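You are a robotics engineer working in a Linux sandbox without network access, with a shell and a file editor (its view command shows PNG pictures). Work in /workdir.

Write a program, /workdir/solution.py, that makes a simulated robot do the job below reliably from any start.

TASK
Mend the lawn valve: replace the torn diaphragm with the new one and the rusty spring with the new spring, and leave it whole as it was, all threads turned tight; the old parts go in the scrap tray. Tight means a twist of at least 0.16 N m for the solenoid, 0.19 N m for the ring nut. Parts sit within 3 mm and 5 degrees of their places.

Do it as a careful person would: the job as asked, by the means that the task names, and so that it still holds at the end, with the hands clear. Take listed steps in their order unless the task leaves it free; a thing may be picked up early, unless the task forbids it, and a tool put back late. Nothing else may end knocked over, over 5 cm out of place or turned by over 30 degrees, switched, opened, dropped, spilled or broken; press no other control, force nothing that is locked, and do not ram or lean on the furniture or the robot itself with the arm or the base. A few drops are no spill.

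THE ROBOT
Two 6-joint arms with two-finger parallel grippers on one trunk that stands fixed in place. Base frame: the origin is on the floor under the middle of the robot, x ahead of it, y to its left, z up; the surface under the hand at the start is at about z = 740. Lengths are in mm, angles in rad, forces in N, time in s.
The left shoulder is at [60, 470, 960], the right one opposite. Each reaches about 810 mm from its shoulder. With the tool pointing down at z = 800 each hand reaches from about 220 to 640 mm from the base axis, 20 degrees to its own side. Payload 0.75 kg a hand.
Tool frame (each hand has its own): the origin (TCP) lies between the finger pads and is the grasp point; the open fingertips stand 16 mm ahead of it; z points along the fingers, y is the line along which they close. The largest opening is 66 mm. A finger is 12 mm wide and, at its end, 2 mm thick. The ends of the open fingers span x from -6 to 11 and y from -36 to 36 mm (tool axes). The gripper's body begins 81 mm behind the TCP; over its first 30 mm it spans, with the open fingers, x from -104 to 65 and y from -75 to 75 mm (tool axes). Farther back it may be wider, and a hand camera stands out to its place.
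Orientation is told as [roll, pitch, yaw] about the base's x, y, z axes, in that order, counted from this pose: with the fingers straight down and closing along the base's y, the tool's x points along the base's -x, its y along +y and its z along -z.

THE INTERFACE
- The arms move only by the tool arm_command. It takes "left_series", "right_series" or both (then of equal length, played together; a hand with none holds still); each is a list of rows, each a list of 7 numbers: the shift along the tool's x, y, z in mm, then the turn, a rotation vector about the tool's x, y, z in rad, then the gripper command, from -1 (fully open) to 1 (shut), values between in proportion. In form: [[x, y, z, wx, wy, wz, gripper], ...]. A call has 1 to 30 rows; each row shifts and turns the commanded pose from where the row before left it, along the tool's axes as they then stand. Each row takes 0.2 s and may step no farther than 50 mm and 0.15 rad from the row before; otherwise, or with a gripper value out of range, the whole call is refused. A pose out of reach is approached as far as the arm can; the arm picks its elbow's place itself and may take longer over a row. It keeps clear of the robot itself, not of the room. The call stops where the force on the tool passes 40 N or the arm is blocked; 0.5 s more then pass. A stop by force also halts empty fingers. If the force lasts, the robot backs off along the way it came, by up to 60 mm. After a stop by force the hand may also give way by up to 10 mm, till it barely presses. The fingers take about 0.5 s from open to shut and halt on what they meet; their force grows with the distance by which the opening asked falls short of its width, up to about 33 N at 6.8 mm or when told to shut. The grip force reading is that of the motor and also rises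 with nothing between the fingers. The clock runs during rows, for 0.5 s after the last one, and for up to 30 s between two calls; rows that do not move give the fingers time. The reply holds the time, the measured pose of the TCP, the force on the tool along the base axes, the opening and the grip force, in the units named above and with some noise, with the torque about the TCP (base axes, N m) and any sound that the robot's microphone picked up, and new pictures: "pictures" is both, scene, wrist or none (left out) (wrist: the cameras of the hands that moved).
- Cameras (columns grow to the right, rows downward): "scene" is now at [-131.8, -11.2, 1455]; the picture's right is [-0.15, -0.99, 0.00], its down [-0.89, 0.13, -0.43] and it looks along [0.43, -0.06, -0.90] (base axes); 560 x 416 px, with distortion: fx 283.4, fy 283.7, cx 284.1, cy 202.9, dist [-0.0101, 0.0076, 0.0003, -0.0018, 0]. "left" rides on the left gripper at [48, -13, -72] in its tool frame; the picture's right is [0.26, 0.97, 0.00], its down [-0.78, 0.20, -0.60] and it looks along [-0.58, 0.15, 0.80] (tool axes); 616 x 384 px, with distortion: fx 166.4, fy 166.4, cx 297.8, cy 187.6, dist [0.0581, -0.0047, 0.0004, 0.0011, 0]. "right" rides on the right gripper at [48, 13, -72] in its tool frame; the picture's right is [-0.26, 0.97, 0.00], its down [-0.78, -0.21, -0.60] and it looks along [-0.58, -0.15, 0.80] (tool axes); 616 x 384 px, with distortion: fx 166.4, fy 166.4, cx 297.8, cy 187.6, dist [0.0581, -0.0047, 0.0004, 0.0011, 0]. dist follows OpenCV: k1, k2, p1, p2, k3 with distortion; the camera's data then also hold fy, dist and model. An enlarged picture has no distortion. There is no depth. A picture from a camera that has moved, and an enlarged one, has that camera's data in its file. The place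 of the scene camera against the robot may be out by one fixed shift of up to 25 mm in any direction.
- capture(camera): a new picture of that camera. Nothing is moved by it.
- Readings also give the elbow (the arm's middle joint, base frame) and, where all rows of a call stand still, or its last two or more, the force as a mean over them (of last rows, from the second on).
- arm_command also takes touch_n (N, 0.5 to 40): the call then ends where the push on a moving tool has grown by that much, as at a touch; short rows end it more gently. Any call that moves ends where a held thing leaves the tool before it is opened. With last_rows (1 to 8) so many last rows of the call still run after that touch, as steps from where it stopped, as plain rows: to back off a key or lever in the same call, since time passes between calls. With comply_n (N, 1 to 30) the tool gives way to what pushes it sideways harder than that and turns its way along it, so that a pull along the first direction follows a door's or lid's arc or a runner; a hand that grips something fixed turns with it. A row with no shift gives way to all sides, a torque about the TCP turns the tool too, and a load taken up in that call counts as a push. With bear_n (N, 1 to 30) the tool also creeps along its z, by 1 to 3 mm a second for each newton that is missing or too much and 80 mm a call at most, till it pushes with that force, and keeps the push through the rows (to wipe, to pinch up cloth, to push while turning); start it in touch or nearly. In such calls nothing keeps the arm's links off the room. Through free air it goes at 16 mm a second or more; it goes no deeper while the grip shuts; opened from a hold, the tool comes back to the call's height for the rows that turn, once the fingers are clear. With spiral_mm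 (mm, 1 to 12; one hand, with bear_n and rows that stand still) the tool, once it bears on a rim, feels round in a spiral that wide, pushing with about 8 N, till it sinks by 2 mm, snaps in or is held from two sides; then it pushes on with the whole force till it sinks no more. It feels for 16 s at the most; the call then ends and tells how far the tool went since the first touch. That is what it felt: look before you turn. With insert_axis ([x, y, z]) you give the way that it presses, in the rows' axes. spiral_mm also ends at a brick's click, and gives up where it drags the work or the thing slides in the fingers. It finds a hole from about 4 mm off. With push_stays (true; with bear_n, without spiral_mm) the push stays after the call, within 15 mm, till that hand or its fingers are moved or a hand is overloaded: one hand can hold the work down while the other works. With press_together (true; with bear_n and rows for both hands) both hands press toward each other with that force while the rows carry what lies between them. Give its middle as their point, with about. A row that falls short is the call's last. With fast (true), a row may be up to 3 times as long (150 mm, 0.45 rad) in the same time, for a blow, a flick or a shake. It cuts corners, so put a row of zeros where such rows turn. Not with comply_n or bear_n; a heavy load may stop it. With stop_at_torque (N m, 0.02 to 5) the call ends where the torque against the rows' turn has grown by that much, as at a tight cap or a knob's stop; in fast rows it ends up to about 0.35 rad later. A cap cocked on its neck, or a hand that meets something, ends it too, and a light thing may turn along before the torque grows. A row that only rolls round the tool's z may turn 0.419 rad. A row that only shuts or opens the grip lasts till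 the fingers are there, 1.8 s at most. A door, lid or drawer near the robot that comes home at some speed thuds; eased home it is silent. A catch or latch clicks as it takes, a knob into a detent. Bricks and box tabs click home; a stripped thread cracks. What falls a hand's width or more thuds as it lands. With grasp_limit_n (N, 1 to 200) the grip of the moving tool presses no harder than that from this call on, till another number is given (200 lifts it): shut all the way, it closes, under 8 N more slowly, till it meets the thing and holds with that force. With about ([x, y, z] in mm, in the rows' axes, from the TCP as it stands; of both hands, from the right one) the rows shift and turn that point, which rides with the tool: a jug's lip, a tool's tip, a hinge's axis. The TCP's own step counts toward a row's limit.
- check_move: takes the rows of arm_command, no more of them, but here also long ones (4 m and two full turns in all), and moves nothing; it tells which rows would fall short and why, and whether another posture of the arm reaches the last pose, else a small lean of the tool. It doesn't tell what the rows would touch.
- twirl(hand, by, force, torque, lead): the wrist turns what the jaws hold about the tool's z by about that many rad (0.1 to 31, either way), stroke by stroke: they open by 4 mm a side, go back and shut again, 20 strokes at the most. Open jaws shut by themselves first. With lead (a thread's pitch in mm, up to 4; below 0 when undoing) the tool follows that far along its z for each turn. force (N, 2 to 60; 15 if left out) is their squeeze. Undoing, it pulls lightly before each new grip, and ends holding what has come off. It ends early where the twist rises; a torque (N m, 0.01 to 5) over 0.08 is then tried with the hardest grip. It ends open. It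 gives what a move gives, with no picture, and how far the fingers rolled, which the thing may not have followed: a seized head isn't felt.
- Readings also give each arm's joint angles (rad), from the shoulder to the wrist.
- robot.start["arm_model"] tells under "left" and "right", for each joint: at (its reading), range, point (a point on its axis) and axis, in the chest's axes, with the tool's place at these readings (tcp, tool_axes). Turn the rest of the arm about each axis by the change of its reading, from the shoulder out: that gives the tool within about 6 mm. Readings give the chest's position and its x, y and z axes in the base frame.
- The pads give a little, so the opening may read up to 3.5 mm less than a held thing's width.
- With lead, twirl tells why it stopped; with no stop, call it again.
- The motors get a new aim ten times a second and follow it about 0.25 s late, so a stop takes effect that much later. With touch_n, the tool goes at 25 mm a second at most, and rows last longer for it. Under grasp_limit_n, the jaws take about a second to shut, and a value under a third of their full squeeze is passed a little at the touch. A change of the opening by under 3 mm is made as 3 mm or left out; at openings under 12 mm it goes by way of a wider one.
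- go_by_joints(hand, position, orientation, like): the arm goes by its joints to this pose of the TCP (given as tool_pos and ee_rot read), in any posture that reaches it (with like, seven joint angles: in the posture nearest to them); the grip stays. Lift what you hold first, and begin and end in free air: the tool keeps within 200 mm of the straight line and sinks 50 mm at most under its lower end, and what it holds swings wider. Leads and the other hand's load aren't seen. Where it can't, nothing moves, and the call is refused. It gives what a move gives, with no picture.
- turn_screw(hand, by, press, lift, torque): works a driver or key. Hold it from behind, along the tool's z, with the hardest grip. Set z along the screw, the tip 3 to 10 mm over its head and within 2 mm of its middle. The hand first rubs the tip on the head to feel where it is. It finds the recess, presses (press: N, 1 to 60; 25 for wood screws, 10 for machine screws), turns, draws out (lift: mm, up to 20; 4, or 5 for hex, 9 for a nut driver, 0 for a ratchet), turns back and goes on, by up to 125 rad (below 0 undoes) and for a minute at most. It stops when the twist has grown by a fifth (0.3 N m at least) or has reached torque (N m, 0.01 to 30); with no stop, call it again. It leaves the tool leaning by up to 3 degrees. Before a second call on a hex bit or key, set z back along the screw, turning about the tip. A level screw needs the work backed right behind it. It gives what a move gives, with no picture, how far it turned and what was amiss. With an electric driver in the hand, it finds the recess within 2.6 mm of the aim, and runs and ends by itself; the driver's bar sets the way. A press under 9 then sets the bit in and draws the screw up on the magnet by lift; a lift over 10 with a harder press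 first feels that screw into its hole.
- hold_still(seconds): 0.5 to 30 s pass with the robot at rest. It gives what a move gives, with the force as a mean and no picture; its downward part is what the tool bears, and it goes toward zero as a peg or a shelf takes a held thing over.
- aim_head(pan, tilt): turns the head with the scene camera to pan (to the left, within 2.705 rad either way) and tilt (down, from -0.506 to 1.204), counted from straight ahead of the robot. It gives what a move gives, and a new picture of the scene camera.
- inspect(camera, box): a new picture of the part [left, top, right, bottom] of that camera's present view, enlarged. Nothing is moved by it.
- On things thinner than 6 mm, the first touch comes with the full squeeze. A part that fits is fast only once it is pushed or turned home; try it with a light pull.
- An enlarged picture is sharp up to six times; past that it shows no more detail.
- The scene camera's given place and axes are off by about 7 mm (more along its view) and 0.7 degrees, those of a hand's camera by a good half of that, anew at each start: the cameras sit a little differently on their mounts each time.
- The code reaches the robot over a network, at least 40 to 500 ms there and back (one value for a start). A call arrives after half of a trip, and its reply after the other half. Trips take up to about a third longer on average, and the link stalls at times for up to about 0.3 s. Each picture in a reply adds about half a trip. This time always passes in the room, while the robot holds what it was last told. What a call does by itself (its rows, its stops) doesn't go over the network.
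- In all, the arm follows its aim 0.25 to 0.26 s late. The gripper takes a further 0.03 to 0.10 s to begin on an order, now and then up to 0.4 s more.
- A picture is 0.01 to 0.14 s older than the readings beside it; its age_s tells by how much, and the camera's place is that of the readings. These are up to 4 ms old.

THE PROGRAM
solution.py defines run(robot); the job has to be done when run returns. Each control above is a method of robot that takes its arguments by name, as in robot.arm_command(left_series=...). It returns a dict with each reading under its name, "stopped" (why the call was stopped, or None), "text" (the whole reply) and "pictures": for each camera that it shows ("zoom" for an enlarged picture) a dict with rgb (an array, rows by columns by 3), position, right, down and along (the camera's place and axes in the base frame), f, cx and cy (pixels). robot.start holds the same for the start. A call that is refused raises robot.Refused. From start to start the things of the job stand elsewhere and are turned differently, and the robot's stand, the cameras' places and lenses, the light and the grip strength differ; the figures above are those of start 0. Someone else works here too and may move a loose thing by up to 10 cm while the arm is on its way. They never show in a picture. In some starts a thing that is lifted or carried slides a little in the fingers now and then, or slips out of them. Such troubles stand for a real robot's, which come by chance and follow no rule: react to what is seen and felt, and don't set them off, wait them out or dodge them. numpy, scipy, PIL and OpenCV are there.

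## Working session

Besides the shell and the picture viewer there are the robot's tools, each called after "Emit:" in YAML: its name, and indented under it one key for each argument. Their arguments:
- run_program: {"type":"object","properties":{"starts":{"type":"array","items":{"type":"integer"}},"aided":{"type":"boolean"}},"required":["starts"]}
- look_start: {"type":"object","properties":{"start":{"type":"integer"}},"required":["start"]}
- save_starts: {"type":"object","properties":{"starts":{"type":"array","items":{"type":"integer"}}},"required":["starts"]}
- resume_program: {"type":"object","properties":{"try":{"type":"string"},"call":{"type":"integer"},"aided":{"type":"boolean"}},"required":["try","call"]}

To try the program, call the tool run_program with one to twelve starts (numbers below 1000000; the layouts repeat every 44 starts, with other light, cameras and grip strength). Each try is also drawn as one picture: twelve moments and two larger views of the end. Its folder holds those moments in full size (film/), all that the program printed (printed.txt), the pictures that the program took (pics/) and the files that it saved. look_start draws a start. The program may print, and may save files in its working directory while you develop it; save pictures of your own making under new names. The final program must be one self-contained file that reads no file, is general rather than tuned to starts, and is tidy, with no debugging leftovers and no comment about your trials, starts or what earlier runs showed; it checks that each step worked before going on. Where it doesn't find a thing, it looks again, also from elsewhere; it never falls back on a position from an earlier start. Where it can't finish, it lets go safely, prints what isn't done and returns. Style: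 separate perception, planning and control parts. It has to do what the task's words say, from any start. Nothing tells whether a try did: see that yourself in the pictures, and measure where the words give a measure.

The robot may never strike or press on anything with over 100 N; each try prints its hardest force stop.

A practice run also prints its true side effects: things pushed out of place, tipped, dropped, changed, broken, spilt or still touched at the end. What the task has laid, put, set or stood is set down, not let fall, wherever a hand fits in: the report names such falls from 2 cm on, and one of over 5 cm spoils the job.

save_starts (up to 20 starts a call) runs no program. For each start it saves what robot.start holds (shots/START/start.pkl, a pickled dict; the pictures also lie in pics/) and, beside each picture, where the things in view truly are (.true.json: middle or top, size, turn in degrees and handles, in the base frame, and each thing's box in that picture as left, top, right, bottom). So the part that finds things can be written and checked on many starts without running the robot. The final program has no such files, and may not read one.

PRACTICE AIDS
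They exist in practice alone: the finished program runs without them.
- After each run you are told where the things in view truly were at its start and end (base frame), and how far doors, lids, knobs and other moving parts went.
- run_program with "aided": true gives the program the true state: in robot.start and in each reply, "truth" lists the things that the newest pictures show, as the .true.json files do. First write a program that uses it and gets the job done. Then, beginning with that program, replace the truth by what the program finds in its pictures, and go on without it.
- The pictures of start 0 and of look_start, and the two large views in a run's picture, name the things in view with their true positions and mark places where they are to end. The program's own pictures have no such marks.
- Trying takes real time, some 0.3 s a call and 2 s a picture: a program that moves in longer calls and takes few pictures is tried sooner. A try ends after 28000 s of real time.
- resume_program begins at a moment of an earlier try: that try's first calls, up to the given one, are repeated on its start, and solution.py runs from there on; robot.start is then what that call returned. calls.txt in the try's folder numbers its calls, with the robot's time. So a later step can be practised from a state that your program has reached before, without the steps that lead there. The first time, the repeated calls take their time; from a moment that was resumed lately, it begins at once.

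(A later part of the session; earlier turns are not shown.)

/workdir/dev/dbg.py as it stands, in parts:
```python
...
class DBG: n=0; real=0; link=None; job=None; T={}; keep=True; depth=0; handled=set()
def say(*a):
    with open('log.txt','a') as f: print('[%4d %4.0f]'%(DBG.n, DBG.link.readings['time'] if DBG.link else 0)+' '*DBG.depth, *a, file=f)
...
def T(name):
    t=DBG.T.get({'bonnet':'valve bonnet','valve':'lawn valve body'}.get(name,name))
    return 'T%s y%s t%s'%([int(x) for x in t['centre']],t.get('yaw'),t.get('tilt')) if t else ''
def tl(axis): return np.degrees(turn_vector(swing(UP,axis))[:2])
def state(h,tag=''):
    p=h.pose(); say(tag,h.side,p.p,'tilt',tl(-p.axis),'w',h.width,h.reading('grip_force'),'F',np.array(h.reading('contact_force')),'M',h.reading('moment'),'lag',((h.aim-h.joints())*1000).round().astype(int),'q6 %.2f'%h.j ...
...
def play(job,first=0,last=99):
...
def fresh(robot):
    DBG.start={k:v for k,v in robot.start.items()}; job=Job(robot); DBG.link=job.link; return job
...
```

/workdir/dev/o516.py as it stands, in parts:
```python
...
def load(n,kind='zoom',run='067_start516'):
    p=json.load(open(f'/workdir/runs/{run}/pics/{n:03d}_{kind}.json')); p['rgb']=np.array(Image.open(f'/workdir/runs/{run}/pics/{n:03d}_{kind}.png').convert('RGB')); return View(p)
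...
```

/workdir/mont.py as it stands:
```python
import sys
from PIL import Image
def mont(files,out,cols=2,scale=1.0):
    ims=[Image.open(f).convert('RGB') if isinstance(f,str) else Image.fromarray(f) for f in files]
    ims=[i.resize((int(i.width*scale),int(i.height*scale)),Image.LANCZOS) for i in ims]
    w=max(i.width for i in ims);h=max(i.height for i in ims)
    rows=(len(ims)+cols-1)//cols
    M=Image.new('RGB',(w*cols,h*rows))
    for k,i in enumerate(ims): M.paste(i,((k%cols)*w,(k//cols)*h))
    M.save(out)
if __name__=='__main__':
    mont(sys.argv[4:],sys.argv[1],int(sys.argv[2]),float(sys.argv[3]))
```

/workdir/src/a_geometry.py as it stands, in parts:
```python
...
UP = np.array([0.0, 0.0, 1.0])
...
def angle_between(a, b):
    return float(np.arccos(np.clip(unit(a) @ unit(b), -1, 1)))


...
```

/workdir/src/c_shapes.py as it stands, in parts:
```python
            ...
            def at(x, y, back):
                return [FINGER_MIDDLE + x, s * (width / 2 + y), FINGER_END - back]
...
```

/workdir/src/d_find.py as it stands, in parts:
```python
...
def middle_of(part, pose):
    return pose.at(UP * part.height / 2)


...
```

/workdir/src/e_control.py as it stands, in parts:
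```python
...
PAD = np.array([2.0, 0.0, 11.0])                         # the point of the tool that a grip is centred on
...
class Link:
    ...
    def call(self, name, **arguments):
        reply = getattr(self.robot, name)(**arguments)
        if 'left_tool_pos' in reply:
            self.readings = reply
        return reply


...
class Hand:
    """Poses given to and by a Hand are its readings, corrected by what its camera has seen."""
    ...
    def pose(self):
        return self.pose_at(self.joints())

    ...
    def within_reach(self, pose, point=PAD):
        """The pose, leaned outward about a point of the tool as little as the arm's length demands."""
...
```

View /workdir/view/m540.png

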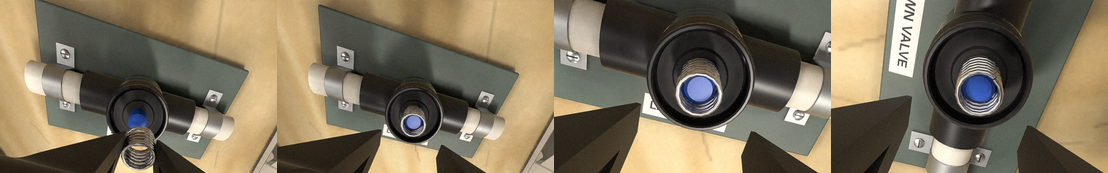

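```bash
cd /workdir && ls -d runs/*_start{17,61,105,413,325,369,193,237} 2>/dev/null; for d in runs/060_start413 runs/045_start61; do ls $d; cat $d/printed.txt | head; done; cat dev/dbg.py
```

```text
runs/018_start17
runs/028_start17
runs/033_start17
runs/045_start61
runs/049_start105
runs/060_start413
calls.txt
film
film.png
log.txt
nudges.pkl
pics
printed.txt
solution.py
stash_1.pkl
stash_10.pkl
stash_11.pkl
stash_12.pkl
stash_13.pkl
stash_2.pkl
stash_3.pkl
stash_4.pkl
stash_5.pkl
stash_6.pkl
stash_7.pkl
stash_8.pkl
stash_9.pkl
z_0042_new_diaphragm0.jpg
z_0042_new_diaphragm0.pkl
z_0047_new_spring0.jpg
z_0047_new_spring0.pkl
z_0146_held_bonnet0.jpg
z_0146_held_bonnet0.pkl
z_0146_places.png
z_0150_held_bonnet0.jpg
z_0150_held_bonnet0.pkl
z_0189_held_rusty_spring0.jpg
z_0189_held_rusty_spring0.pkl
z_0189_places.png
z_0193_held_rusty_spring0.jpg
z_0193_held_rusty_spring0.pkl
z_0216_rusty_spring0.jpg
z_0216_rusty_spring0.pkl
z_0216_rusty_spring1.jpg
z_0216_rusty_spring1.pkl
z_0222_rusty_spring0.jpg
z_0222_rusty_spring0.pkl
z_0222_rusty_spring1.jpg
z_0222_rusty_spring1.pkl
z_0235_held_rusty_spring0.jpg
z_0235_held_rusty_spring0.pkl
z_0242_held_rusty_spring0.jpg
z_0242_held_rusty_spring0.pkl
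z_0261_rusty_spring0.jpg
z_0261_rusty_spring0.pkl
z_0278_held_torn_diaphragm0.jpg
z_0278_held_torn_diaphragm0.pkl
z_0278_places.png
z_0282_held_torn_diaphragm0.jpg
z_0282_held_torn_diaphragm0.pkl
z_0306_torn_diaphragm0.jpg
z_0306_torn_diaphragm0.pkl
z_0306_torn_diaphragm1.jpg
z_0306_torn_diaphragm1.pkl
z_0312_torn_diaphragm0.jpg
z_0312_torn_diaphragm0.pkl
z_0312_torn_diaphragm1.jpg
z_0312_torn_diaphragm1.pkl
z_0322_held_torn_diaphragm0.jpg
z_0322_held_torn_diaphragm0.pkl
z_0329_held_torn_diaphragm0.jpg
z_0329_held_torn_diaphragm0.pkl
z_0351_torn_diaphragm0.jpg
z_0351_torn_diaphragm0.pkl
z_0360_new_diaphragm0.jpg
z_0360_new_diaphragm0.pkl
z_0360_new_diaphragm1.jpg
z_0360_new_diaphragm1.pkl
z_0374_held_new_diaphragm0.jpg
z_0374_held_new_diaphragm0.pkl
z_0377_held_new_diaphragm0.jpg
z_0377_held_new_diaphragm0.pkl
z_0400_seated_new_diaphragm0.jpg
z_0400_seated_new_diaphragm0.pkl
z_0400_seated_new_diaphragm1.jpg
z_0400_seated_new_diaphragm1.pkl
z_0409_new_spring0.jpg
z_0409_new_spring0.pkl
z_0409_new_spring1.jpg
z_0409_new_spring1.pkl
z_0415_new_spring0.jpg
z_0415_new_spring0.pkl
z_0415_new_spring1.jpg
z_0415_new_spring1.pkl
z_0423_held_new_spring0.jpg
z_0423_held_new_spring0.pkl
z_0426_held_new_spring0.jpg
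z_0426_held_new_spring0.pkl
z_0450_seated_new_spring0.jpg
z_0450_seated_new_spring0.pkl
z_0450_seated_new_spring1.jpg
z_0450_seated_new_spring1.pkl
z_0459_bonnet0.jpg
z_0459_bonnet0.pkl
z_0459_bonnet1.jpg
z_0459_bonnet1.pkl
z_0465_held_bonnet0.jpg
z_0465_held_bonnet0.pkl
z_0468_held_bonnet0.jpg
z_0468_held_bonnet0.pkl
z_0495_seated_bonnet0.jpg
z_0495_seated_bonnet0.pkl
z_0495_seated_bonnet1.jpg
z_0495_seated_bonnet1.pkl
z_0625_seated_bonnet0.jpg
z_0625_seated_bonnet0.pkl
z_0625_seated_bonnet1.jpg
z_0625_seated_bonnet1.pkl
not done []
calls.txt
film
film.png
log.txt
nudges.pkl
pics
printed.txt
solution.py
stash_1.pkl
stash_10.pkl
stash_11.pkl
stash_12.pkl
stash_13.pkl
stash_2.pkl
stash_3.pkl
stash_4.pkl
stash_5.pkl
stash_6.pkl
stash_7.pkl
stash_8.pkl
stash_9.pkl
z_0042_new_diaphragm0.jpg
z_0042_new_diaphragm0.pkl
z_0047_new_spring0.jpg
z_0047_new_spring0.pkl
z_0048_new_spring0.jpg
z_0048_new_spring0.pkl
z_0049_new_spring0.jpg
z_0049_new_spring0.pkl
z_0050_new_spring0.jpg
z_0050_new_spring0.pkl
z_0051_new_spring0.jpg
z_0051_new_spring0.pkl
z_0052_new_spring0.jpg
z_0052_new_spring0.pkl
z_0053_new_spring0.jpg
z_0053_new_spring0.pkl
z_0054_new_spring0.jpg
z_0054_new_spring0.pkl
z_0055_new_spring0.jpg
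z_0055_new_spring0.pkl
z_0060_new_spring0.jpg
z_0060_new_spring0.pkl
z_0061_new_spring0.jpg
z_0061_new_spring0.pkl
z_0062_new_spring0.jpg
z_0062_new_spring0.pkl
z_0065_new_spring0.jpg
z_0065_new_spring0.pkl
z_0066_new_spring0.jpg
z_0066_new_spring0.pkl
z_0067_new_spring0.jpg
z_0067_new_spring0.pkl
z_0070_new_spring0.jpg
z_0070_new_spring0.pkl
z_0148_held_bonnet0.jpg
z_0148_held_bonnet0.pkl
z_0148_places.png
z_0152_held_bonnet0.jpg
z_0152_held_bonnet0.pkl
z_0191_held_rusty_spring0.jpg
z_0191_held_rusty_spring0.pkl
z_0191_places.png
z_0195_held_rusty_spring0.jpg
z_0195_held_rusty_spring0.pkl
z_0216_rusty_spring0.jpg
z_0216_rusty_spring0.pkl
z_0216_rusty_spring1.jpg
z_0216_rusty_spring1.pkl
z_0222_rusty_spring0.jpg
z_0222_rusty_spring0.pkl
z_0223_rusty_spring0.jpg
z_0223_rusty_spring0.pkl
z_0224_rusty_spring0.jpg
z_0224_rusty_spring0.pkl
z_0227_rusty_spring0.jpg
z_0227_rusty_spring0.pkl
z_0235_rusty_spring0.jpg
z_0235_rusty_spring0.pkl
z_0235_rusty_spring1.jpg
z_0235_rusty_spring1.pkl
z_0247_held_rusty_spring0.jpg
z_0247_held_rusty_spring0.pkl
z_0254_held_rusty_spring0.jpg
z_0254_held_rusty_spring0.pkl
z_0269_rusty_spring0.jpg
z_0269_rusty_spring0.pkl
z_0290_held_torn_diaphragm0.jpg
z_0290_held_torn_diaphragm0.pkl
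z_0290_places.png
z_0294_held_torn_diaphragm0.jpg
z_0294_held_torn_diaphragm0.pkl
z_0316_torn_diaphragm0.jpg
z_0316_torn_diaphragm0.pkl
z_0316_torn_diaphragm1.jpg
z_0316_torn_diaphragm1.pkl
z_0322_torn_diaphragm0.jpg
z_0322_torn_diaphragm0.pkl
z_0322_torn_diaphragm1.jpg
z_0322_torn_diaphragm1.pkl
z_0341_held_torn_diaphragm0.jpg
z_0341_held_torn_diaphragm0.pkl
z_0348_held_torn_diaphragm0.jpg
z_0348_held_torn_diaphragm0.pkl
z_0369_torn_diaphragm0.jpg
z_0369_torn_diaphragm0.pkl
z_0378_new_diaphragm0.jpg
z_0378_new_diaphragm0.pkl
z_0378_new_diaphragm1.jpg
z_0378_new_diaphragm1.pkl
z_0384_new_diaphragm0.jpg
z_0384_new_diaphragm0.pkl
z_0384_new_diaphragm1.jpg
z_0384_new_diaphragm1.pkl
z_0400_held_new_diaphragm0.jpg
z_0400_held_new_diaphragm0.pkl
z_0403_held_new_diaphragm0.jpg
z_0403_held_new_diaphragm0.pkl
z_0420_held_new_diaphragm0.jpg
z_0420_held_new_diaphragm0.pkl
z_0450_held_new_diaphragm0.jpg
z_0450_held_new_diaphragm0.pkl
z_0475_seated_new_diaphragm0.jpg
z_0475_seated_new_diaphragm0.pkl
z_0475_seated_new_diaphragm1.jpg
z_0475_seated_new_diaphragm1.pkl
z_0484_new_spring0.jpg
z_0484_new_spring0.pkl
z_0484_new_spring1.jpg
z_0484_new_spring1.pkl
z_0490_new_spring0.jpg
z_0490_new_spring0.pkl
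z_0490_new_spring1.jpg
z_0490_new_spring1.pkl
z_0498_held_new_spring0.jpg
z_0498_held_new_spring0.pkl
z_0501_held_new_spring0.jpg
z_0501_held_new_spring0.pkl
z_0526_seated_new_spring0.jpg
z_0526_seated_new_spring0.pkl
z_0526_seated_new_spring1.jpg
z_0526_seated_new_spring1.pkl
z_0535_bonnet0.jpg
z_0535_bonnet0.pkl
z_0535_bonnet1.jpg
z_0535_bonnet1.pkl
z_0546_held_bonnet0.jpg
z_0546_held_bonnet0.pkl
z_0549_held_bonnet0.jpg
z_0549_held_bonnet0.pkl
z_0573_seated_bonnet0.jpg
z_0573_seated_bonnet0.pkl
z_0573_seated_bonnet1.jpg
z_0573_seated_bonnet1.pkl
z_0697_seated_bonnet0.jpg
z_0697_seated_bonnet0.pkl
z_0697_seated_bonnet1.jpg
z_0697_seated_bonnet1.pkl
not done []


# ---- development hooks
import pickle as _pk, os as _os, time as _time, traceback as _tb
from PIL import Image as _Im
np.set_printoptions(precision=1, suppress=True, linewidth=200)
class DBG: n=0; real=0; link=None; job=None; T={}; keep=True; depth=0; handled=set()
def say(*a):
    with open('log.txt','a') as f: print('[%4d %4.0f]'%(DBG.n, DBG.link.readings['time'] if DBG.link else 0)+' '*DBG.depth, *a, file=f)
_call=Link.call
def _c(self,name,**kw):
    DBG.link=self; DBG.n+=1
    DBG.real+=name!='check_move'
    try: r=_call(self,name,**kw)
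    except Exception as e: say('REFUSED',name,str(e)[:200]); raise
    if r.get('stopped'): say('STOPPED',name,r['stopped'])
    for l in r.get('text','').split('\n'):
        if 'heard' in l: say('SOUND',l)
    if name=='check_move' and 'every row is in reach' not in r: say('check_move:',r['text'][r['text'].find('('):][:70].replace('\n',' '))
    for t in r.get('truth',[]) or []:
        if 'centre' in t:
            k=t['name']
            if k in ('diffuser','orange plug','orange lead'): continue
            o=DBG.T.get(k); job=DBG.job
            if o and job and job.bench and norm(np.subtract(o['centre'],t['centre'])[:2])>6 and k not in DBG.handled and k not in ('solenoid','ring nut'): say('MOVED',k,o['centre'],t['centre'],'last seen at',o['n'])
            DBG.handled.discard(k); t=dict(t,n=DBG.n); DBG.T[k]=t
    if DBG.job and DBG.job.holder(): DBG.handled.add({'bonnet':'valve bonnet'}.get(DBG.job.holder().hold.part.name,DBG.job.holder().hold.part.name))
    return r
Link.call=_c
def T(name):
    t=DBG.T.get({'bonnet':'valve bonnet','valve':'lawn valve body'}.get(name,name))
    return 'T%s y%s t%s'%([int(x) for x in t['centre']],t.get('yaw'),t.get('tilt')) if t else ''
def tl(axis): return np.degrees(turn_vector(swing(UP,axis))[:2])
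def state(h,tag=''):
    p=h.pose(); say(tag,h.side,p.p,'tilt',tl(-p.axis),'w',h.width,h.reading('grip_force'),'F',np.array(h.reading('contact_force')),'M',h.reading('moment'),'lag',((h.aim-h.joints())*1000).round().astype(int),'q6 %.2f'%h.joints()[5])
def keep(view,name,items=(),scale=1):
    if not DBG.keep: return
    im=view.rgb.clip(0,255).astype(np.uint8); plain=im.copy()
    for shape,pose in items:
        for p in trace(view,shape,pose)[1]: cv2.circle(im,tuple(np.round(p*16).astype(int)),14,(255,0,255),-1,cv2.LINE_AA,4)
    name=name.replace(' ','_'); k=0
    while _os.path.exists(f'z_{DBG.n:04d}_{name}{k}.jpg'): k+=1
    _Im.fromarray(im).save(f'z_{DBG.n:04d}_{name}{k}.jpg',quality=88)
    _pk.dump(dict(rgb=cv2.imencode('.jpg',plain,[1,95])[1],cam=(view.camera.p,view.camera.R),K=view.matrix,dist=view.dist,tool=(view.tool.p,view.tool.R) if hasattr(view,'tool') else None,blockers=[(b.normals,b.offsets) for b in view.blockers],poses=[(p.p,p.R) for s,p in items]),open(f'z_{DBG.n:04d}_{name}{k}.pkl','wb'))
def _wrapf(name,after):
    f=globals()[name]
    def g(*a,**k):
        r=f(*a,**k); after(r,*a,**k); return r
    globals()[name]=g
def _fp(r,views,part,guess,reach,*a):
    say('fit_part',part.name,len(views),middle_of(part,r.pose),'d',middle_of(part,r.pose)-middle_of(part,guess),'tilt',tl(r.pose.axis),'share %.2f'%r.share,r.count,T(part.name))
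    for v in views: keep(v,part.name,[(part.shape,r.pose),(part.shape,guess)][:1])
def _fh(r,view,part,held,width):
    say('fit_held',part.name,'pinch',r.pose.at(UP*part.pinch),'d',r.pose.at(UP*part.pinch)-held.at(UP*part.pinch),'lean %.1f was %.1f'%tuple(np.degrees(np.arctan2(p.axis[0],-p.axis[2])) for p in (r.pose,held)),'share %.2f'%r.share,r.count,'w',width,T(part.name))
    keep(view,'held_'+part.name,[(squashed(part.shape,(width+.9)/STEM_WIDTH) if part in DIAPHRAGMS else part.shape,view.tool@r.pose)])
def _fl(r,view,guess,reach):
    say('plate',r.pose.p,'d',(r.pose.p-guess.p)[:2],'yaw %.1f'%np.degrees(r.pose.yaw),'share %.2f'%r.share,r.count,T('valve'))
    if r.share<0.75: keep(view,'plate',[(plate_shape,r.pose)])
def _fw(r,view,guess):
    say('whole',r.pose.p,'tilt',tl(r.pose.axis),'share %.2f'%r.share,T('valve'))
    if r.share<0.75: keep(view,'whole',[(whole_valve_shape,r.pose)])
def _pl(r,bench,part,*h):
    say('places',part.name,[p[:2].astype(int).tolist() for p in r[:4]])
    im=np.dstack([bench.bare*200]*3).astype(np.uint8)
    for k,p in enumerate(r[:4]): cv2.circle(im,(int((p[1]+760)/4),int((p[0]-120)/4)),6-k,(255,0,0),-1)
    _Im.fromarray(im[::-1,::-1]).save(f'z_{DBG.n:04d}_places.png')
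_wrapf('fit_part',_fp); _wrapf('fit_held',_fh); _wrapf('fit_plate',_fl); _wrapf('fit_whole_valve',_fw); _wrapf('free_places',_pl)
def _wrapm(cls,name,after=None,quiet=False):
    f=getattr(cls,name)
    def g(self,*a,**k):
        if not quiet: say('>',name,*[getattr(x,'name',getattr(x,'side','')) for x in a])
        n=DBG.n; DBG.depth+=not quiet
        try: r=f(self,*a,**k)
        except Trouble as e:
            if not getattr(e,'said',0): e.said=1; say('TROUBLE in',name,e)
            raise
        finally: DBG.depth-=not quiet
        if after: after(self,r,DBG.n-n,*a,**k)
        return r
    setattr(cls,name,g)
for _n in ('find_in_valve','find_tray','find_valve','introduce','take_out','insert','pick','set_down','unscrew_nut','seat_nut_anew','lookouts'): _wrapm(Job,_n)
def _fs(r,views,part,seat):
    say('seated',part.name,'miss',middle_of(part,r.pose)-middle_of(part,seat),'t%.0f share %.2f'%(np.degrees(r.pose.tilt),r.share),r.count,'look',has_look(views[0],part,r.pose,True),T(part.name),T('valve'))
    for v in views: keep(v,'seated_'+part.name,[(STEMS.get(part,part.shape),r.pose)])
_wrapf('fit_in_valve',_fs)
_wrapf('white_balance',lambda r,views,p: say('gains %.2f %.2f %.2f'%tuple(r)))
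_wrapm(Hand,'screw_home',lambda s,r,n,*a: say('screw_home',r,n,'calls Mz',s.reading('moment')[2],'w',s.width,'q6 %.2f'%s.aim[5],'undone before %.2f'%DBG.job.bench.undone),True)
_wrapm(Job,'screw_down_nut',lambda s,r,n: say('nut down, undone %.2f'%s.bench.undone),True)
_wrapm(Job,'sight_worker',lambda s,r,n: say('sighted',s.bench.valve.p,'twist',np.degrees(s.worker.twist),'mount',s.worker.mount.p,np.degrees(turn_vector(s.worker.mount.R@s.worker.nominal_mount.R.T)),'dist %.0f'%apart(s.worker.shoulder,s.bench.valve.p)),True)
_wrapm(Job,'squeeze',lambda s,r,n,h,*a,**k: state(h,'gripped'),True)
_wrapm(Job,'best_grasp',lambda s,r,n,h,part,o: say('grasp',h.side,r and (r.p,'tilt',tl(-r.axis),'roll %.1f'%wrap(r.yaw-h.down(r.p).yaw)),'cost %.2f'%o[0][0],n,'checks'),True)
_wrapm(Hand,'lower',lambda s,r,n,pose,point,**k: (say('lowered short %.1f in %d calls, off'%(r,n),(s.pose().at(point)-pose.at(point))[:2]),state(s)),True)
_wrapm(Hand,'draw',lambda s,r,n,by,pt: state(s,'drawn by %s in %d'%(by,n)),True)
_wrapm(Hand,'settle',lambda s,r,n,*a,**k: n>8 and say('settle took',n),True)
def snapshot(job,tag):
    nm=lambda p:p.name; P=lambda p:p and (p.p,p.R); b=job.bench
    st=dict(hands=[dict(twist=h.twist,shift=h.shift,mount=P(h.mount),aim=h.aim,way=h.way,opening=h.opening,bias=h.camera_bias,gains=h.gains,hold=h.hold and (h.hold.part.name,P(h.hold.pose))) for h in job.hands],
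      out=[h.side for h in job.out],worker=job.worker.side,head=(job.head.shift,job.head.picture),hgains=job.head.gains,valve=P(b.valve),tray=P(b.tray),inside=[p.name for p in b.inside],places={k.name:P(v) for k,v in b.places.items()},hints={k.name:v for k,v in b.hints.items()},undone=b.undone,bare=(b.looks,b.sightings,b.redness),n=DBG.n,start=DBG.start)
    _pk.dump(st,open(f'stash_{tag}.pkl','wb')); say('=== stash',tag,'at call',DBG.n)
def restore(robot,run,tag):
    st=_pk.load(open(f'/workdir/runs/{run}/stash_{tag}.pkl','rb')); DBG.start=st['start']; now=robot.start
    class R: start=st['start']
    job=Job(R); job.link.robot=robot; job.link.readings=now; DBG.link=job.link; DBG.n=st['n']
    parts={p.name:p for p in (NUT,BONNET,*SPRINGS,*DIAPHRAGMS)}
    for h,d in zip(job.hands,st['hands']):
        h.twist,h.shift,h.mount,h.aim,h.way,h.opening,h.camera_bias=d['twist'],d['shift'],Pose(*d['mount']),d['aim'],d['way'],d['opening'],d['bias']
        h.gains=d.get('gains',np.ones(3)); job.head.gains=st.get('hgains',np.ones(3))
        h.hold=d['hold'] and Hold(parts[d['hold'][0]],Pose(*d['hold'][1]))
    job.out=[h for h in job.hands if h.side in st['out']]; job.worker=[h for h in job.hands if h.side==st['worker']][0]
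    job.head.shift,job.head.picture=st['head']; b=job.bench=Bench(Pose(*st['valve'])); b.tray=st['tray'] and Pose(*st['tray'])
    b.inside=[parts[n] for n in st['inside']]; b.places={parts[k]:Pose(*v) for k,v in st['places'].items()}; b.looks,b.sightings,b.redness=st['bare']; b.hints={parts[k]:v for k,v in st['hints'].items()}; b.undone=st['undone']
    return job
def play(job,first=0,last=99):
    DBG.job=job
    try:
        for k,(name,action,*args) in enumerate(job.steps()):
            if first<=k<=last:
                say('#### step',k,name); job.see_through(action,*args); snapshot(job,k+1)
        say('steps done'); return True
    except Exception as e:
        say(_tb.format_exc()[-700:]); print('FAILED step',k,name,repr(e)[:150]); return False
def fresh(robot):
    DBG.start={k:v for k,v in robot.start.items()}; job=Job(robot); DBG.link=job.link; return job
def peek(job,tag,save=None,names=('ring nut','bonnet','valve')):
    h=job.worker; r=job.link.call('capture',camera=h.side); p=h.pose()
    say(tag,p.p,'w',h.width,'F',np.array(h.reading('contact_force')),'M',h.reading('moment'),'q6 %.3f'%h.joints()[5],'lag %.0f'%(1000*(h.aim-h.joints())[5]),*[T(n) for n in names])
    if save: _Im.fromarray(r['pictures'][h.side]['rgb']).save(save+'.png')
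_tw=Hand.twist_to
def _tw2(self,torque,step,count):
    n=DBG.n; q=self.joints()[5]; r=_tw(self,torque,step,count)
    if count>8: say('twist_to',r,DBG.n-n,'calls Mz',self.reading('moment')[2],'turned %.1f deg'%np.degrees(q-self.joints()[5]))
    return r
Hand.twist_to=_tw2
```

```bash
cd /workdir && python3 - <<'E'
import pickle,glob,numpy as np
np.set_printoptions(precision=2,suppress=True,linewidth=200)
for d in ['runs/060_start413','runs/045_start61']:
    N=pickle.load(open(d+'/nudges.pkl','rb'))
    print(d)
    for r in N:
        if r['side']=='right' and (235<r['n']<265 or 320<r['n']<370):
            print(r['n'],r['by'],r['hold'],'q',r['q1'],'F',np.array(r['F']))
E
```

```text
runs/060_start413
239 move True q [ 0.4   0.84  0.74  0.01  1.44 -1.43] F [-9.9 -2.9  0.1]
240 move True q [ 0.39  1.03  0.74  0.01  1.33 -1.43] F [-14.2  -5.    0.5]
242 settle True q [ 0.39  1.06  0.77  0.02  1.27 -1.43] F [1.8 0.8 2.8]
243 settle True q [ 0.39  1.06  0.8   0.03  1.25 -1.42] F [14.6  6.4 -3.4]
244 settle True q [ 0.39  1.04  0.81  0.03  1.25 -1.42] F [-0.9  0.4 -3.5]
245 lower True q [ 0.39  1.05  0.79  0.02  1.25 -1.42] F [-8.5 -3.5  1.3]
246 lower True q [ 0.39  1.06  0.79  0.02  1.25 -1.42] F [-0.2 -1.1  1.9]
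247 lower True q [ 0.39  1.06  0.8   0.02  1.24 -1.43] F [12.6  5.2 -1.9]
248 lower True q [ 0.39  1.06  0.81  0.02  1.23 -1.43] F [ 0.7 -0.9  4.4]
249 lower True q [ 0.39  1.06  0.81  0.02  1.22 -1.43] F [-11.4  -5.3   4.7]
250 lower True q [ 0.39  1.06  0.81  0.02  1.21 -1.43] F [ 1.3 -1.   8.4]
251 lower True q [ 0.39  1.05  0.82  0.02  1.2  -1.43] F [11.9  3.6  2.9]
254 move False q [ 0.39  1.05  0.81  0.02  1.25 -1.43] F [-0.5 -1.1 -5. ]
255 move False q [ 0.39  0.82  0.73  0.02  1.48 -1.44] F [ 0.8  0.6 -3. ]
257 move False q [ 0.37  0.76  0.73 -0.02  1.63 -0.01] F [ 6.9  2.9 -0.9]
261 move False q [ 0.03 -0.39  2.15 -0.02  1.32 -0.04] F [5.2 1.3 2.1]
322 move True q [ 0.36  0.71  0.73 -0.02  1.63 -0.  ] F [-12.9  -5.1  -4.6]
326 move True q [ 0.39  0.86  0.71 -0.04  1.47  1.18] F [-7.3 -3.  -1.1]
327 move True q [ 0.39  1.02  0.76 -0.04  1.35  1.18] F [-13.6  -6.    0.3]
329 settle True q [ 0.39  1.05  0.74 -0.04  1.3   1.18] F [-4.7 -1.9  9.2]
330 settle True q [ 0.39  1.05  0.76 -0.05  1.29  1.18] F [-0.4 -1.5 10.7]
331 settle True q [ 0.38  1.06  0.76 -0.05  1.29  1.17] F [ 4.2 -1.6 11.2]
332 settle True q [ 0.4   1.08  0.76 -0.04  1.31  1.18] F [3.2 1.  5.8]
333 settle True q [ 0.4   1.07  0.78 -0.03  1.29  1.18] F [12.2  5.7 -3.2]
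334 settle True q [ 0.39  1.07  0.74 -0.05  1.32  1.18] F [-0.8 -0.1 -3.4]
335 lower True q [ 0.39  1.07  0.75 -0.05  1.3   1.18] F [0.6 0.4 0.4]
336 lower True q [ 0.39  1.07  0.77 -0.05  1.28  1.17] F [15.   5.8 -3.6]
337 lower True q [ 0.39  1.07  0.76 -0.05  1.29  1.17] F [-13.9  -6.    2.9]
338 lower True q [ 0.39  1.08  0.76 -0.05  1.29  1.17] F [-14.3  -5.6   2. ]
339 lower True q [ 0.39  1.08  0.77 -0.05  1.27  1.17] F [-2.7 -2.1  2.1]
340 lower True q [ 0.39  1.08  0.77 -0.05  1.27  1.17] F [-1.6 -1.2  4. ]
341 lower True q [ 0.39  1.08  0.77 -0.05  1.27  1.17] F [-6.2 -2.6  4.7]
344 move False q [ 0.39  1.04  0.76 -0.05  1.32  1.17] F [-0.3  0.5 -3.3]
345 move False q [ 0.39  0.82  0.73 -0.05  1.46  1.18] F [ 0.3 -0.3 -4. ]
347 move False q [ 0.4   0.77  0.72 -0.02  1.64 -0.  ] F [ 3.1 -0.6 -2.9]
351 move False q [ 0.02 -0.39  2.15 -0.03  1.32 -0.01] F [4.3 0.4 0.9]
runs/045_start61
236 trim False q [1.   1.07 0.77 0.34 1.18 1.38] F [-4.8 -8.7  1.9]
237 trim False q [1.   1.07 0.77 0.35 1.16 1.38] F [-4.3 -8.   1.2]
238 settle False q [1.   1.07 0.76 0.34 1.17 1.36] F [ -8.9 -12.3   1.6]
239 settle False q [1.   1.08 0.75 0.33 1.17 1.35] F [ -7.9 -12.8   2.5]
240 trim False q [1.   1.08 0.75 0.34 1.17 1.35] F [-3.3 -5.7  1.3]
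241 settle False q [1.01 1.11 0.75 0.34 1.14 1.36] F [ -6.2 -10.2   2.7]
242 trim False q [1.01 1.11 0.75 0.35 1.14 1.37] F [ -6.8 -12.2   3.2]
244 move True q [1.01 1.07 0.74 0.34 1.19 1.34] F [ 9.2 14.4 -4.3]
245 move True q [1.01 0.85 0.74 0.33 1.32 1.3 ] F [ 0.1  0.6 -3.8]
247 move True q [ 0.42  0.72  0.72 -0.02  1.64 -0.01] F [-9.4 -4.  -1.4]
251 move True q [0.36 0.66 1.11 0.14 1.05 0.49] F [12.2  6.2 -0.5]
252 move True q [0.36 0.77 1.29 0.19 0.73 0.56] F [ 1.7 -0.1  1.6]
254 settle True q [0.36 0.83 1.28 0.19 0.71 0.57] F [-9.  -2.7  3.6]
255 lower True q [0.36 0.84 1.27 0.19 0.71 0.57] F [-8.9 -4.4  1.9]
256 lower True q [0.36 0.85 1.27 0.19 0.7  0.56] F [-8.9 -4.9  2.7]
257 lower True q [0.36 0.85 1.26 0.19 0.69 0.55] F [-5.8 -2.8  4.9]
258 lower True q [0.36 0.85 1.27 0.2  0.68 0.57] F [4.5 0.7 7.5]
259 lower True q [0.36 0.85 1.28 0.2  0.67 0.57] F [7.  3.1 1.5]
262 move False q [0.36 0.84 1.26 0.18 0.71 0.54] F [ 4.3  1.7 -3.7]
263 move False q [0.36 0.63 1.11 0.13 1.06 0.45] F [ 0.1  0.  -3.3]
322 settle False q [ 1.04  0.96  0.97 -0.03  1.17  0.08] F [-3.9 -8.1  1.2]
323 trim False q [ 1.05  0.96  0.97 -0.03  1.18  0.08] F [-4.2 -8.5  1.1]
324 settle False q [ 1.05  0.98  0.97 -0.03  1.14  0.07] F [0.2 0.4 1.9]
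325 settle False q [ 1.05  0.99  0.97 -0.03  1.16  0.07] F [-5.5 -9.8  2.4]
326 settle False q [ 1.05  0.99  0.97 -0.04  1.14  0.06] F [ 3.8  6.9 -4.2]
327 settle False q [ 1.05  0.99  0.97 -0.03  1.16  0.06] F [ 6.7  8.5 -4.4]
328 trim False q [ 1.05  0.98  0.97 -0.03  1.15  0.07] F [ 2.9  5.2 -4. ]
329 settle False q [ 1.05  0.98  0.97 -0.03  1.15  0.07] F [ 4.5  7.2 -3.2]
330 settle False q [ 1.05  0.98  0.97 -0.03  1.15  0.07] F [ 3.9  6.2 -3.2]
331 settle False q [ 1.05  0.98  0.97 -0.03  1.15  0.07] F [ 3.7  7.3 -2.4]
332 settle False q [ 1.05  0.98  0.97 -0.03  1.15  0.07] F [0.7 1.7 1.8]
333 trim False q [ 1.05  0.98  0.97 -0.04  1.16  0.07] F [-1.  -2.3  1.9]
334 trim False q [ 1.05  0.98  0.98 -0.04  1.16  0.07] F [ -4.4 -10.2   2.2]
335 trim False q [ 1.05  0.98  0.98 -0.04  1.14  0.07] F [-1.8 -3.2  0.6]
336 trim False q [ 1.05  0.98  0.97 -0.04  1.15  0.07] F [-0.5 -2.7  1.1]
338 move True q [ 1.05  0.94  0.96 -0.04  1.22  0.06] F [-0.5 -0.3 -3.6]
339 move True q [ 1.05  0.82  0.72 -0.04  1.57  0.07] F [-0.4  0.6 -3.9]
341 move True q [ 0.36  0.7   0.76 -0.02  1.61 -0.01] F [-13.1  -4.9  -4. ]
345 move True q [ 0.37  0.85  0.7  -0.03  1.43  1.47] F [-10.9  -5.7  -1.9]
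346 move True q [ 0.37  1.04  0.73 -0.02  1.32  1.46] F [-12.8  -5.9   1.4]
348 settle True q [ 0.37  1.07  0.72 -0.04  1.29  1.46] F [-13.2  -7.1   3.9]
349 settle True q [ 0.37  1.08  0.71 -0.05  1.28  1.44] F [ 2.9 -0.2  5.9]
350 settle True q [ 0.39  1.09  0.72 -0.04  1.3   1.45] F [-4.  -2.2  3.5]
351 settle True q [ 0.38  1.09  0.72 -0.04  1.29  1.45] F [15.   5.2 -1.3]
352 settle True q [ 0.38  1.09  0.72 -0.04  1.29  1.45] F [12.7  5.5 -3.5]
353 trim True q [ 0.38  1.08  0.73 -0.05  1.28  1.45] F [ 8.8  4.2 -2. ]
354 settle True q [ 0.38  1.08  0.73 -0.05  1.29  1.45] F [-1.4  0.7 -3.6]
355 lower True q [ 0.38  1.08  0.73 -0.04  1.27  1.45] F [5.3 1.  0.9]
356 lower True q [ 0.38  1.08  0.73 -0.04  1.27  1.45] F [ 2.5  0.9 -2.7]
357 lower True q [ 0.38  1.08  0.75 -0.04  1.24  1.45] F [10.7  5.1  4. ]
358 lower True q [ 0.38  1.08  0.76 -0.04  1.25  1.46] F [13.4  6.3  0.7]
359 lower True q [ 0.38  1.07  0.76 -0.03  1.23  1.46] F [-1.   0.8  4.7]
362 move False q [ 0.38  1.06  0.74 -0.04  1.29  1.45] F [ 4.6  2.3 -4. ]
363 move False q [ 0.38  0.83  0.71 -0.04  1.44  1.45] F [ 4.3 -0.6 -3.3]
365 move False q [ 0.41  0.78  0.71 -0.03  1.64 -0.01] F [12.4  4.   0.5]
369 move False q [ 0.03 -0.4   2.15 -0.02  1.32 -0.02] F [4.5 1.8 1.3]
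```

```bash
cd /workdir && ls runs/071_start545/pics | awk -F_ '$1>215 && $1<420' | grep png | tr '\n' ' '; echo; ls runs/071_start545/film; sed -n 1,228p src/d_find.py
```

```text
226_zoom.png 228_zoom.png 232_zoom.png 235_zoom.png 246_zoom.png 250_right.png 254_zoom.png 273_right.png 274_zoom.png 279_zoom.png 281_zoom.png 288_zoom.png 293_zoom.png 314_zoom.png 316_zoom.png 320_zoom.png 322_zoom.png 345_zoom.png 348_right.png 352_zoom.png 362_right.png 366_zoom.png 375_right.png 380_zoom.png 397_right.png 398_zoom.png 406_zoom.png 408_zoom.png 412_zoom.png 414_zoom.png 
00_0s.png
01_30s.png
02_54s.png
03_89s.png
04_129s.png
05_179s.png
06_278s.png
07_390s.png
08_506s.png
09_592s.png
10_692s.png
11_783s.png


# ======================================================================== perception: finding things

class Chart:
    """A grid over the part of the bench that the arms can get at, onto which pictures are laid flat."""

    def __init__(self, level, cell):
        self.cell = cell
        x, y = np.meshgrid(np.arange(120, 760, cell), np.arange(-760, 760, cell), indexing='ij')
        self.points = np.stack([x, y, np.full(x.shape, level)], -1).astype(float)

    def seen(self, view):
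        return view.sees(self.points) & (view.pixels_per_mm(self.points) > 0.2)

    def lay(self, view, tint, unseen=0.0):
        seen = self.seen(view)
        layer = np.full(seen.shape, unseen, np.float32)
        if seen.any():
            layer[seen] = view.sample(view.project(self.points[seen]), tint(view.smooth).astype(np.float32))
        return layer

    def cells(self, places):
        index = np.round((places[:, :2] - self.points[0, 0, :2]) / self.cell).astype(int)
        return tuple(index.clip(0, np.array(self.points.shape[:2]) - 1).T)

    def distance_from(self, mask):
        return cv2.distanceTransform((~mask).astype(np.uint8), cv2.DIST_L2, 5) * self.cell

    def offsets(self, reach):
        steps = np.arange(-int(reach / self.cell), int(reach / self.cell) + 1) * self.cell
        return np.meshgrid(steps, steps, indexing='ij')

    @staticmethod
    def stands_out(layer, inside, around):
        kernel = inside / inside.sum() - around / around.sum()
        return cv2.filter2D(layer, -1, kernel.astype(np.float32), borderType=cv2.BORDER_REPLICATE)

    def peaks(self, score, least, spacing):
        """Cells of the score's local maxima, best first."""
        cells = np.argwhere((score >= cv2.dilate(score, disc(spacing / self.cell))) & (score > least))
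        return sorted(map(tuple, cells), key=lambda cell: -score[cell])


def white_balance(views, place):
    """The gains that take a camera's colour cast out of its pictures, from how they show the bench round a place."""
    points = place + np.array([radius * heading(a) for radius in range(110, 231, 15) for a in np.arange(72) * np.pi / 36])
    colours = np.vstack([view.sample(view.project(points), view.raw)[view.sees(points)] for view in views])
    colours = colours[(colours.max(1) < 250) & (colours.min(1) > 60)]
    if len(colours) < 200:
        return np.ones(3)
    warmth = colours[:, 0] / colours[:, 2]
    wood = colours[warmth >= np.median(warmth)]
    gains = WOOD / np.median(wood / wood.mean(1, keepdims=True), 0)
    return gains / gains.min()


def oblongs(view, tint, size, level):
    """Likely poses of a flat oblong of this half length, half width and height, best first."""
    chart = Chart(level + size[2], 4.0)
    layer = chart.lay(view, tint, unseen=0.4)
    x, y = chart.offsets(norm(size[:2]) + 45)
    yaws, scores = np.arange(24) * np.pi / 24, []
    for c, s in zip(np.cos(yaws), np.sin(yaws)):
        outside = np.maximum(np.abs(c * x + s * y) - size[0], np.abs(c * y - s * x) - size[1])
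        scores.append(chart.stands_out(layer, outside < 0, (outside > 4) & (outside < 30)))
    return [Pose(at_height(chart.points[cell], level), turn(UP * yaws[np.argmax([s[cell] for s in scores])]))
            for cell in chart.peaks(np.max(scores, 0), 0.3, 50)]


def patches(views, part, level):
    """Places on a level where a patch of the part's colour and size stands out, best first."""
    chart = Chart(level + min(part.height / 2, 12), 2.0)
    radius = np.hypot(*chart.offsets(part.patch + 22))
    score = np.max([chart.stands_out(chart.lay(view, part.tint, 0.3), radius < 0.85 * part.patch, radius > part.patch + 8)
                    for view in views], 0)
    return [at_height(chart.points[cell], level) for cell in chart.peaks(score, 0.15, part.patch + 8)]


def best_of(fits):
    return max(fits, key=lambda found: found.share)


def fit_fingers(view, tool, width):
    """The tool's pose as its own camera sees it, which may sit a centimetre off its place on the mount."""
    shape = finger_shape(width)
    starts = [slide(view, shape, tool.shifted(view.camera.axis * depth), 12) for depth in (0, -7, 7, -14, 14)]
    return best_of(fit([view], shape, start, (5, 3, 2, 1, 0.6), 5.0, 0.007, 0.007) for start in starts)


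def borne_out(view, found, *pieces):
    """A fit, with its share cut down where one of these pieces of its shape is out of sight or does not agree."""
    least = min(fit([view], piece, found.pose, (2.5,), 1e-3, 1e-5, 1e-5).share for piece in pieces)
    return found._replace(share=min(found.share, 1.4 * least))


def fit_freely(view, shape, start):
    """Fit a shape of the valve on the hues, then on the plain picture, whose edges are truer where they show."""
    found = fit([view.hues()], shape, start, (9, 5, 3, 2), 20, 0.1, 0.1)
    return found._replace(pose=fit([view], shape, found.pose, (0.8, 0.5), 20, 0.1, 0.1).pose)


def fit_whole_valve(view, guess):
    """The pose of the closed valve, from a camera whose own pose is but roughly known."""
    fits, hues = [], view.hues()
    for start in (guess, slide(hues, plate_shape, guess, 35)):
        plate = fit([hues], plate_shape, start, (12, 6, 3), 20, 0.03, 0.1).pose
        cap = slide(hues, cap_shape, plate, 35).at(UP * VALVE_HEIGHT)
        found = fit_freely(view, whole_valve_shape, Pose(plate.p, swing(plate.axis, cap - plate.p) @ plate.R))
        fits.append(borne_out(hues, found, plate_sides, plate_ends, cap_shape))
    return best_of(fits)


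def fit_plate(view, guess, reach):
    """Where the valve stands on its known level; the plate may look a little too large or small for that."""
    def levelled(pose):
        sight = pose.p - view.camera.p
        return Pose(view.camera.p + sight * (guess.p - view.camera.p)[2] / sight[2], pose.R)

    view = view.hues()
    start, windows = levelled(slide(view, plate_shape, guess, reach)), (max(reach / 2, 4), 4, 3, 2)
    strict, loose = (fit([view], plate_shape, start, windows, (20, 20, play), 1e-4, 0.2) for play in (0.01, 1.0))
    found = loose if loose.share > strict.share + 0.1 else strict
    return borne_out(view, found, plate_sides, plate_ends)._replace(pose=levelled(found.pose))


def middle_of(part, pose):
    return pose.at(UP * part.height / 2)


def lowest(part, pose):
    return min(pose.p[2], pose.at(UP * part.height)[2]) - part.radius * np.sin(pose.tilt)


def grounded(view, part, pose, level):
    """A pose seen in one picture, moved along the line of sight till the part rests on the bench or on a board."""
    sight, height = pose.p - view.camera.p, lowest(part, pose) - level
    return pose.shifted(sight * (np.clip(height, 0, 9) - height) / sight[2])


def suited(views, part, pose, in_valve=False):
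    """The pictures and the shape by which a part shows best; the new spring mirrors whatever is round it."""
    if part is NEW_SPRING:
        views = [(view.glints if in_valve else view.wires)(middle_of(part, pose)) for view in views]
    return views, STEMS.get(part, part.shape) if in_valve else part.shape


def coil_likeness(view, middle):
    """Near 1 where a bright coil lies clear on wood, near 0 on other things."""
    inside, around, wires = view.around(middle, 3, 7), view.around(middle, 20, 26), view.wires(middle)
    return (wires.sample(inside).mean() - wires.sample(around).mean()) / 255 * warm(view.sample(around)).mean()


def fit_part(views, part, guess, reach, in_valve=False):
    """The pose of a part that lies within reach of a guess: as guessed, upright, or in any way that it can lie."""
    (views, shape), middle = suited(views, part, guess, in_valve), middle_of(part, guess)
    others = [tipped(tilt, toward) for tilt in part.tilts for toward in np.arange(7) * 2 * np.pi / 7]
    best = Fit(guess, 0.0, 0)
    for attitude in [guess.R] + [np.eye(3)] * (guess.tilt > 0.05) + others:
        laid = Pose(middle - attitude[:, 2] * part.height / 2, attitude)
        starts = [slide(views[0], shape, laid, reach)] + ([triangulate(views, shape, laid, reach)] if views[1:] else [])
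        found = best_of(fit(views, shape, start, (4, 2, 1.2, 0.8), 6.0, 0.15) for start in starts)
        if found.pose.tilt < 0.1:
            found = fit(views, shape, Pose(middle_of(part, found.pose) - UP * part.height / 2), (1.5, 0.8), 6.0, 0.01)
        if found.count >= 25 and found.share > best.share + (0.06 if best.pose.tilt < 0.1 else 0):
            best = found
        if best.share > 0.85:
            break
    return best


def has_look(view, part, pose, close=False):
    """Whether what has been fitted has the part's colour, or the new spring's wires."""
    middle = middle_of(part, pose)
    if part is NEW_SPRING and close:
        return view.wires(middle).sample(view.around(middle, 7, 9)).mean() > 0.7 * 255
    if part is NEW_SPRING:
        return coil_likeness(view, middle) > 0.45
    pixels = view.project(pose.at(ring_edge(*part.mark, ANY).points))
    return view.sample(pixels, part.tint(view.smooth).astype(np.float32)).mean() > 0.3


def is_convincing(view, part, found):
    """The new spring's outline is vague but its wires are telling; the torn diaphragm's colour tells least."""
    share, count = {NEW_SPRING: (0.35, 50), OLD_DIAPHRAGM: (0.67, 70)}.get(part, (0.6, 0))
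    return found.share > share and found.count >= count and has_look(view, part, found.pose)


def fit_in_valve(views, part, guess):
    """The pose of a part that is upright in the valve at about this place, or else lies awry on it."""
    shown, shape = suited(views, part, guess, True)
    lean = 0.1 if part in SPRINGS else 0.01
    found = best_of(fit(shown, shape, guess.shifted(UP * rise), (4, 2, 1.2, 0.8), 4.0, lean) for rise in (0, 5))
    return found if found.share > 0.6 else best_of([found, fit_part(views, part, guess.shifted(UP * 6), 16, True)])


def is_seated(part, pose, seat):
    miss = middle_of(part, pose) - middle_of(part, seat)
    return norm(miss[:2]) < 2.7 and -3.5 < miss[2] < 1.3 and pose.tilt < 0.2


def fit_held(view, part, held, width):
    """A held part's pose in the tool's axes; the fingers keep it midway between them.

    One picture hardly tells a spring's depth and lean, so these are left as they were unless it is seen to have slid."""
    (view,), shape = suited([view.in_axes_of(view.tool)], part, held)
    shape = squashed(shape, (width + 0.9) / STEM_WIDTH) if part in DIAPHRAGMS else shape
    give = 0.25 if part in SPRINGS else 1.0
    found = fit([view], shape, held, (2.5, 1.5, 0.8), (1.5, 0.3, give), (0.01, 0.04 * give))
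    if found.share < 0.7:
        for lean in (0, -0.2, 0.2):
            start = held @ Pose(UP * part.pinch, turn([0, lean, 0])) @ Pose(-UP * part.pinch)
            other = fit([view], shape, slide(view, shape, start, 10), (4, 2, 1.2, 0.8), (4, 1, 4), (0.02, 0.2))
            pinch = other.pose.at(UP * part.pinch)
            sight = unit(pinch - view.camera.p)
            plausible = abs(pinch[1]) < 1.5 and (pinch - held.at(UP * part.pinch)) @ sight > -10 * give
            if plausible and other.share > max(found.share + 0.15, 0.62):
                found = other
    return found
```

```bash
cd /workdir && P=runs/071_start545/pics; python3 mont.py view/m545.png 3 0.8 $P/250_right.png $P/254_zoom.png $P/274_zoom.png $P/348_right.png $P/352_zoom.png $P/362_right.png $P/366_zoom.png $P/380_zoom.png $P/398_zoom.png
```

```text
(no output)
```

View /workdir/view/m545.png

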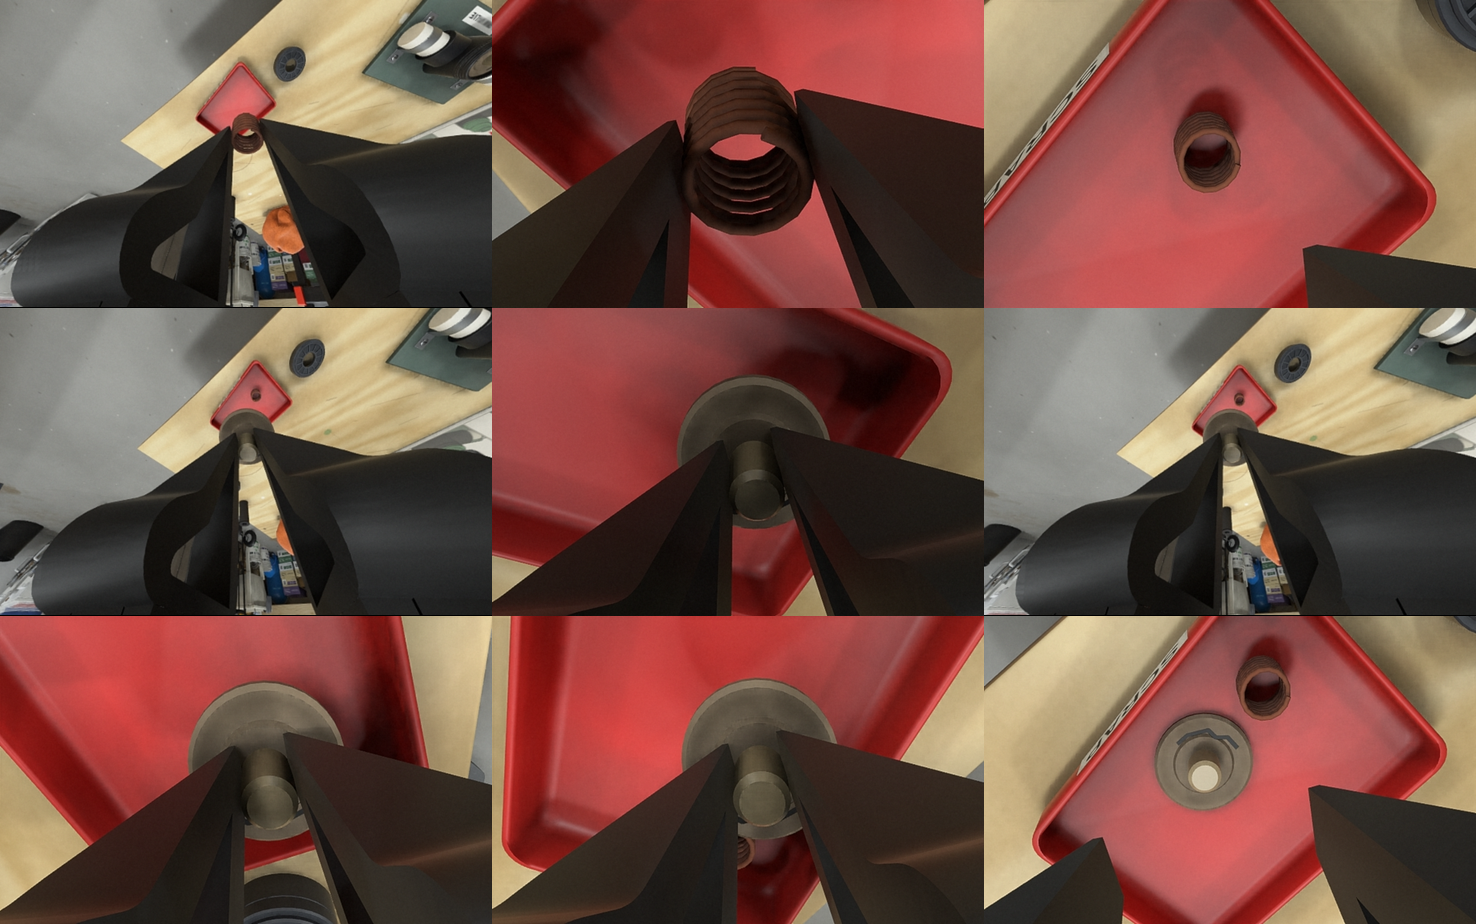

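```bash
cd /workdir && cat > dev/r8.py <<'E'
_settle=Hand.settle
def _st(self,pose,across=0.7,along=1.5,point=PAD):
    import sys
    by=sys._getframe(1).f_code.co_name
    if by!='set_down' or self.side!='right': return _settle(self,pose,across,along,point)
    lean=angle_between(self.within_reach(pose,point).axis,-UP)
    say('set_down settle: wanted',pose.at(point),'now',self.pose().at(point),'lean %.2f'%lean,'planned tilt',tl(-pose.axis),'held',self.hold.pose.p,self.hold.pose.axis,'tray',DBG.job.bench.tray.p,'%.0f'%np.degrees(DBG.job.bench.tray.yaw),T('scrap'))
    self.link.call('capture',camera='right'); say('  truth',T(self.hold.part.name),'believed middle',middle_of(self.hold.part,self.pose()@self.hold.pose))
    try: _settle(self,pose,across,along,point)
    finally:
        state(self,'  after'); 
        if self.hold:
            self.link.call('capture',camera='right'); say('  foot',self.pose().at(point),'truth',T(self.hold.part.name),'believed middle',middle_of(self.hold.part,self.pose()@self.hold.pose),T('rusty spring'),T('scrap'))
Hand.settle=_st
def run(robot):
    job=fresh(robot); print(play(job,0,5))
E
./build.sh dev/r8.py; grep -n "TRAY" src/c_shapes.py
```

```text
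35:TRAY = np.array([75.0, 55.0, 28.0])
36:TRAY_FLOOR = 4.0
```

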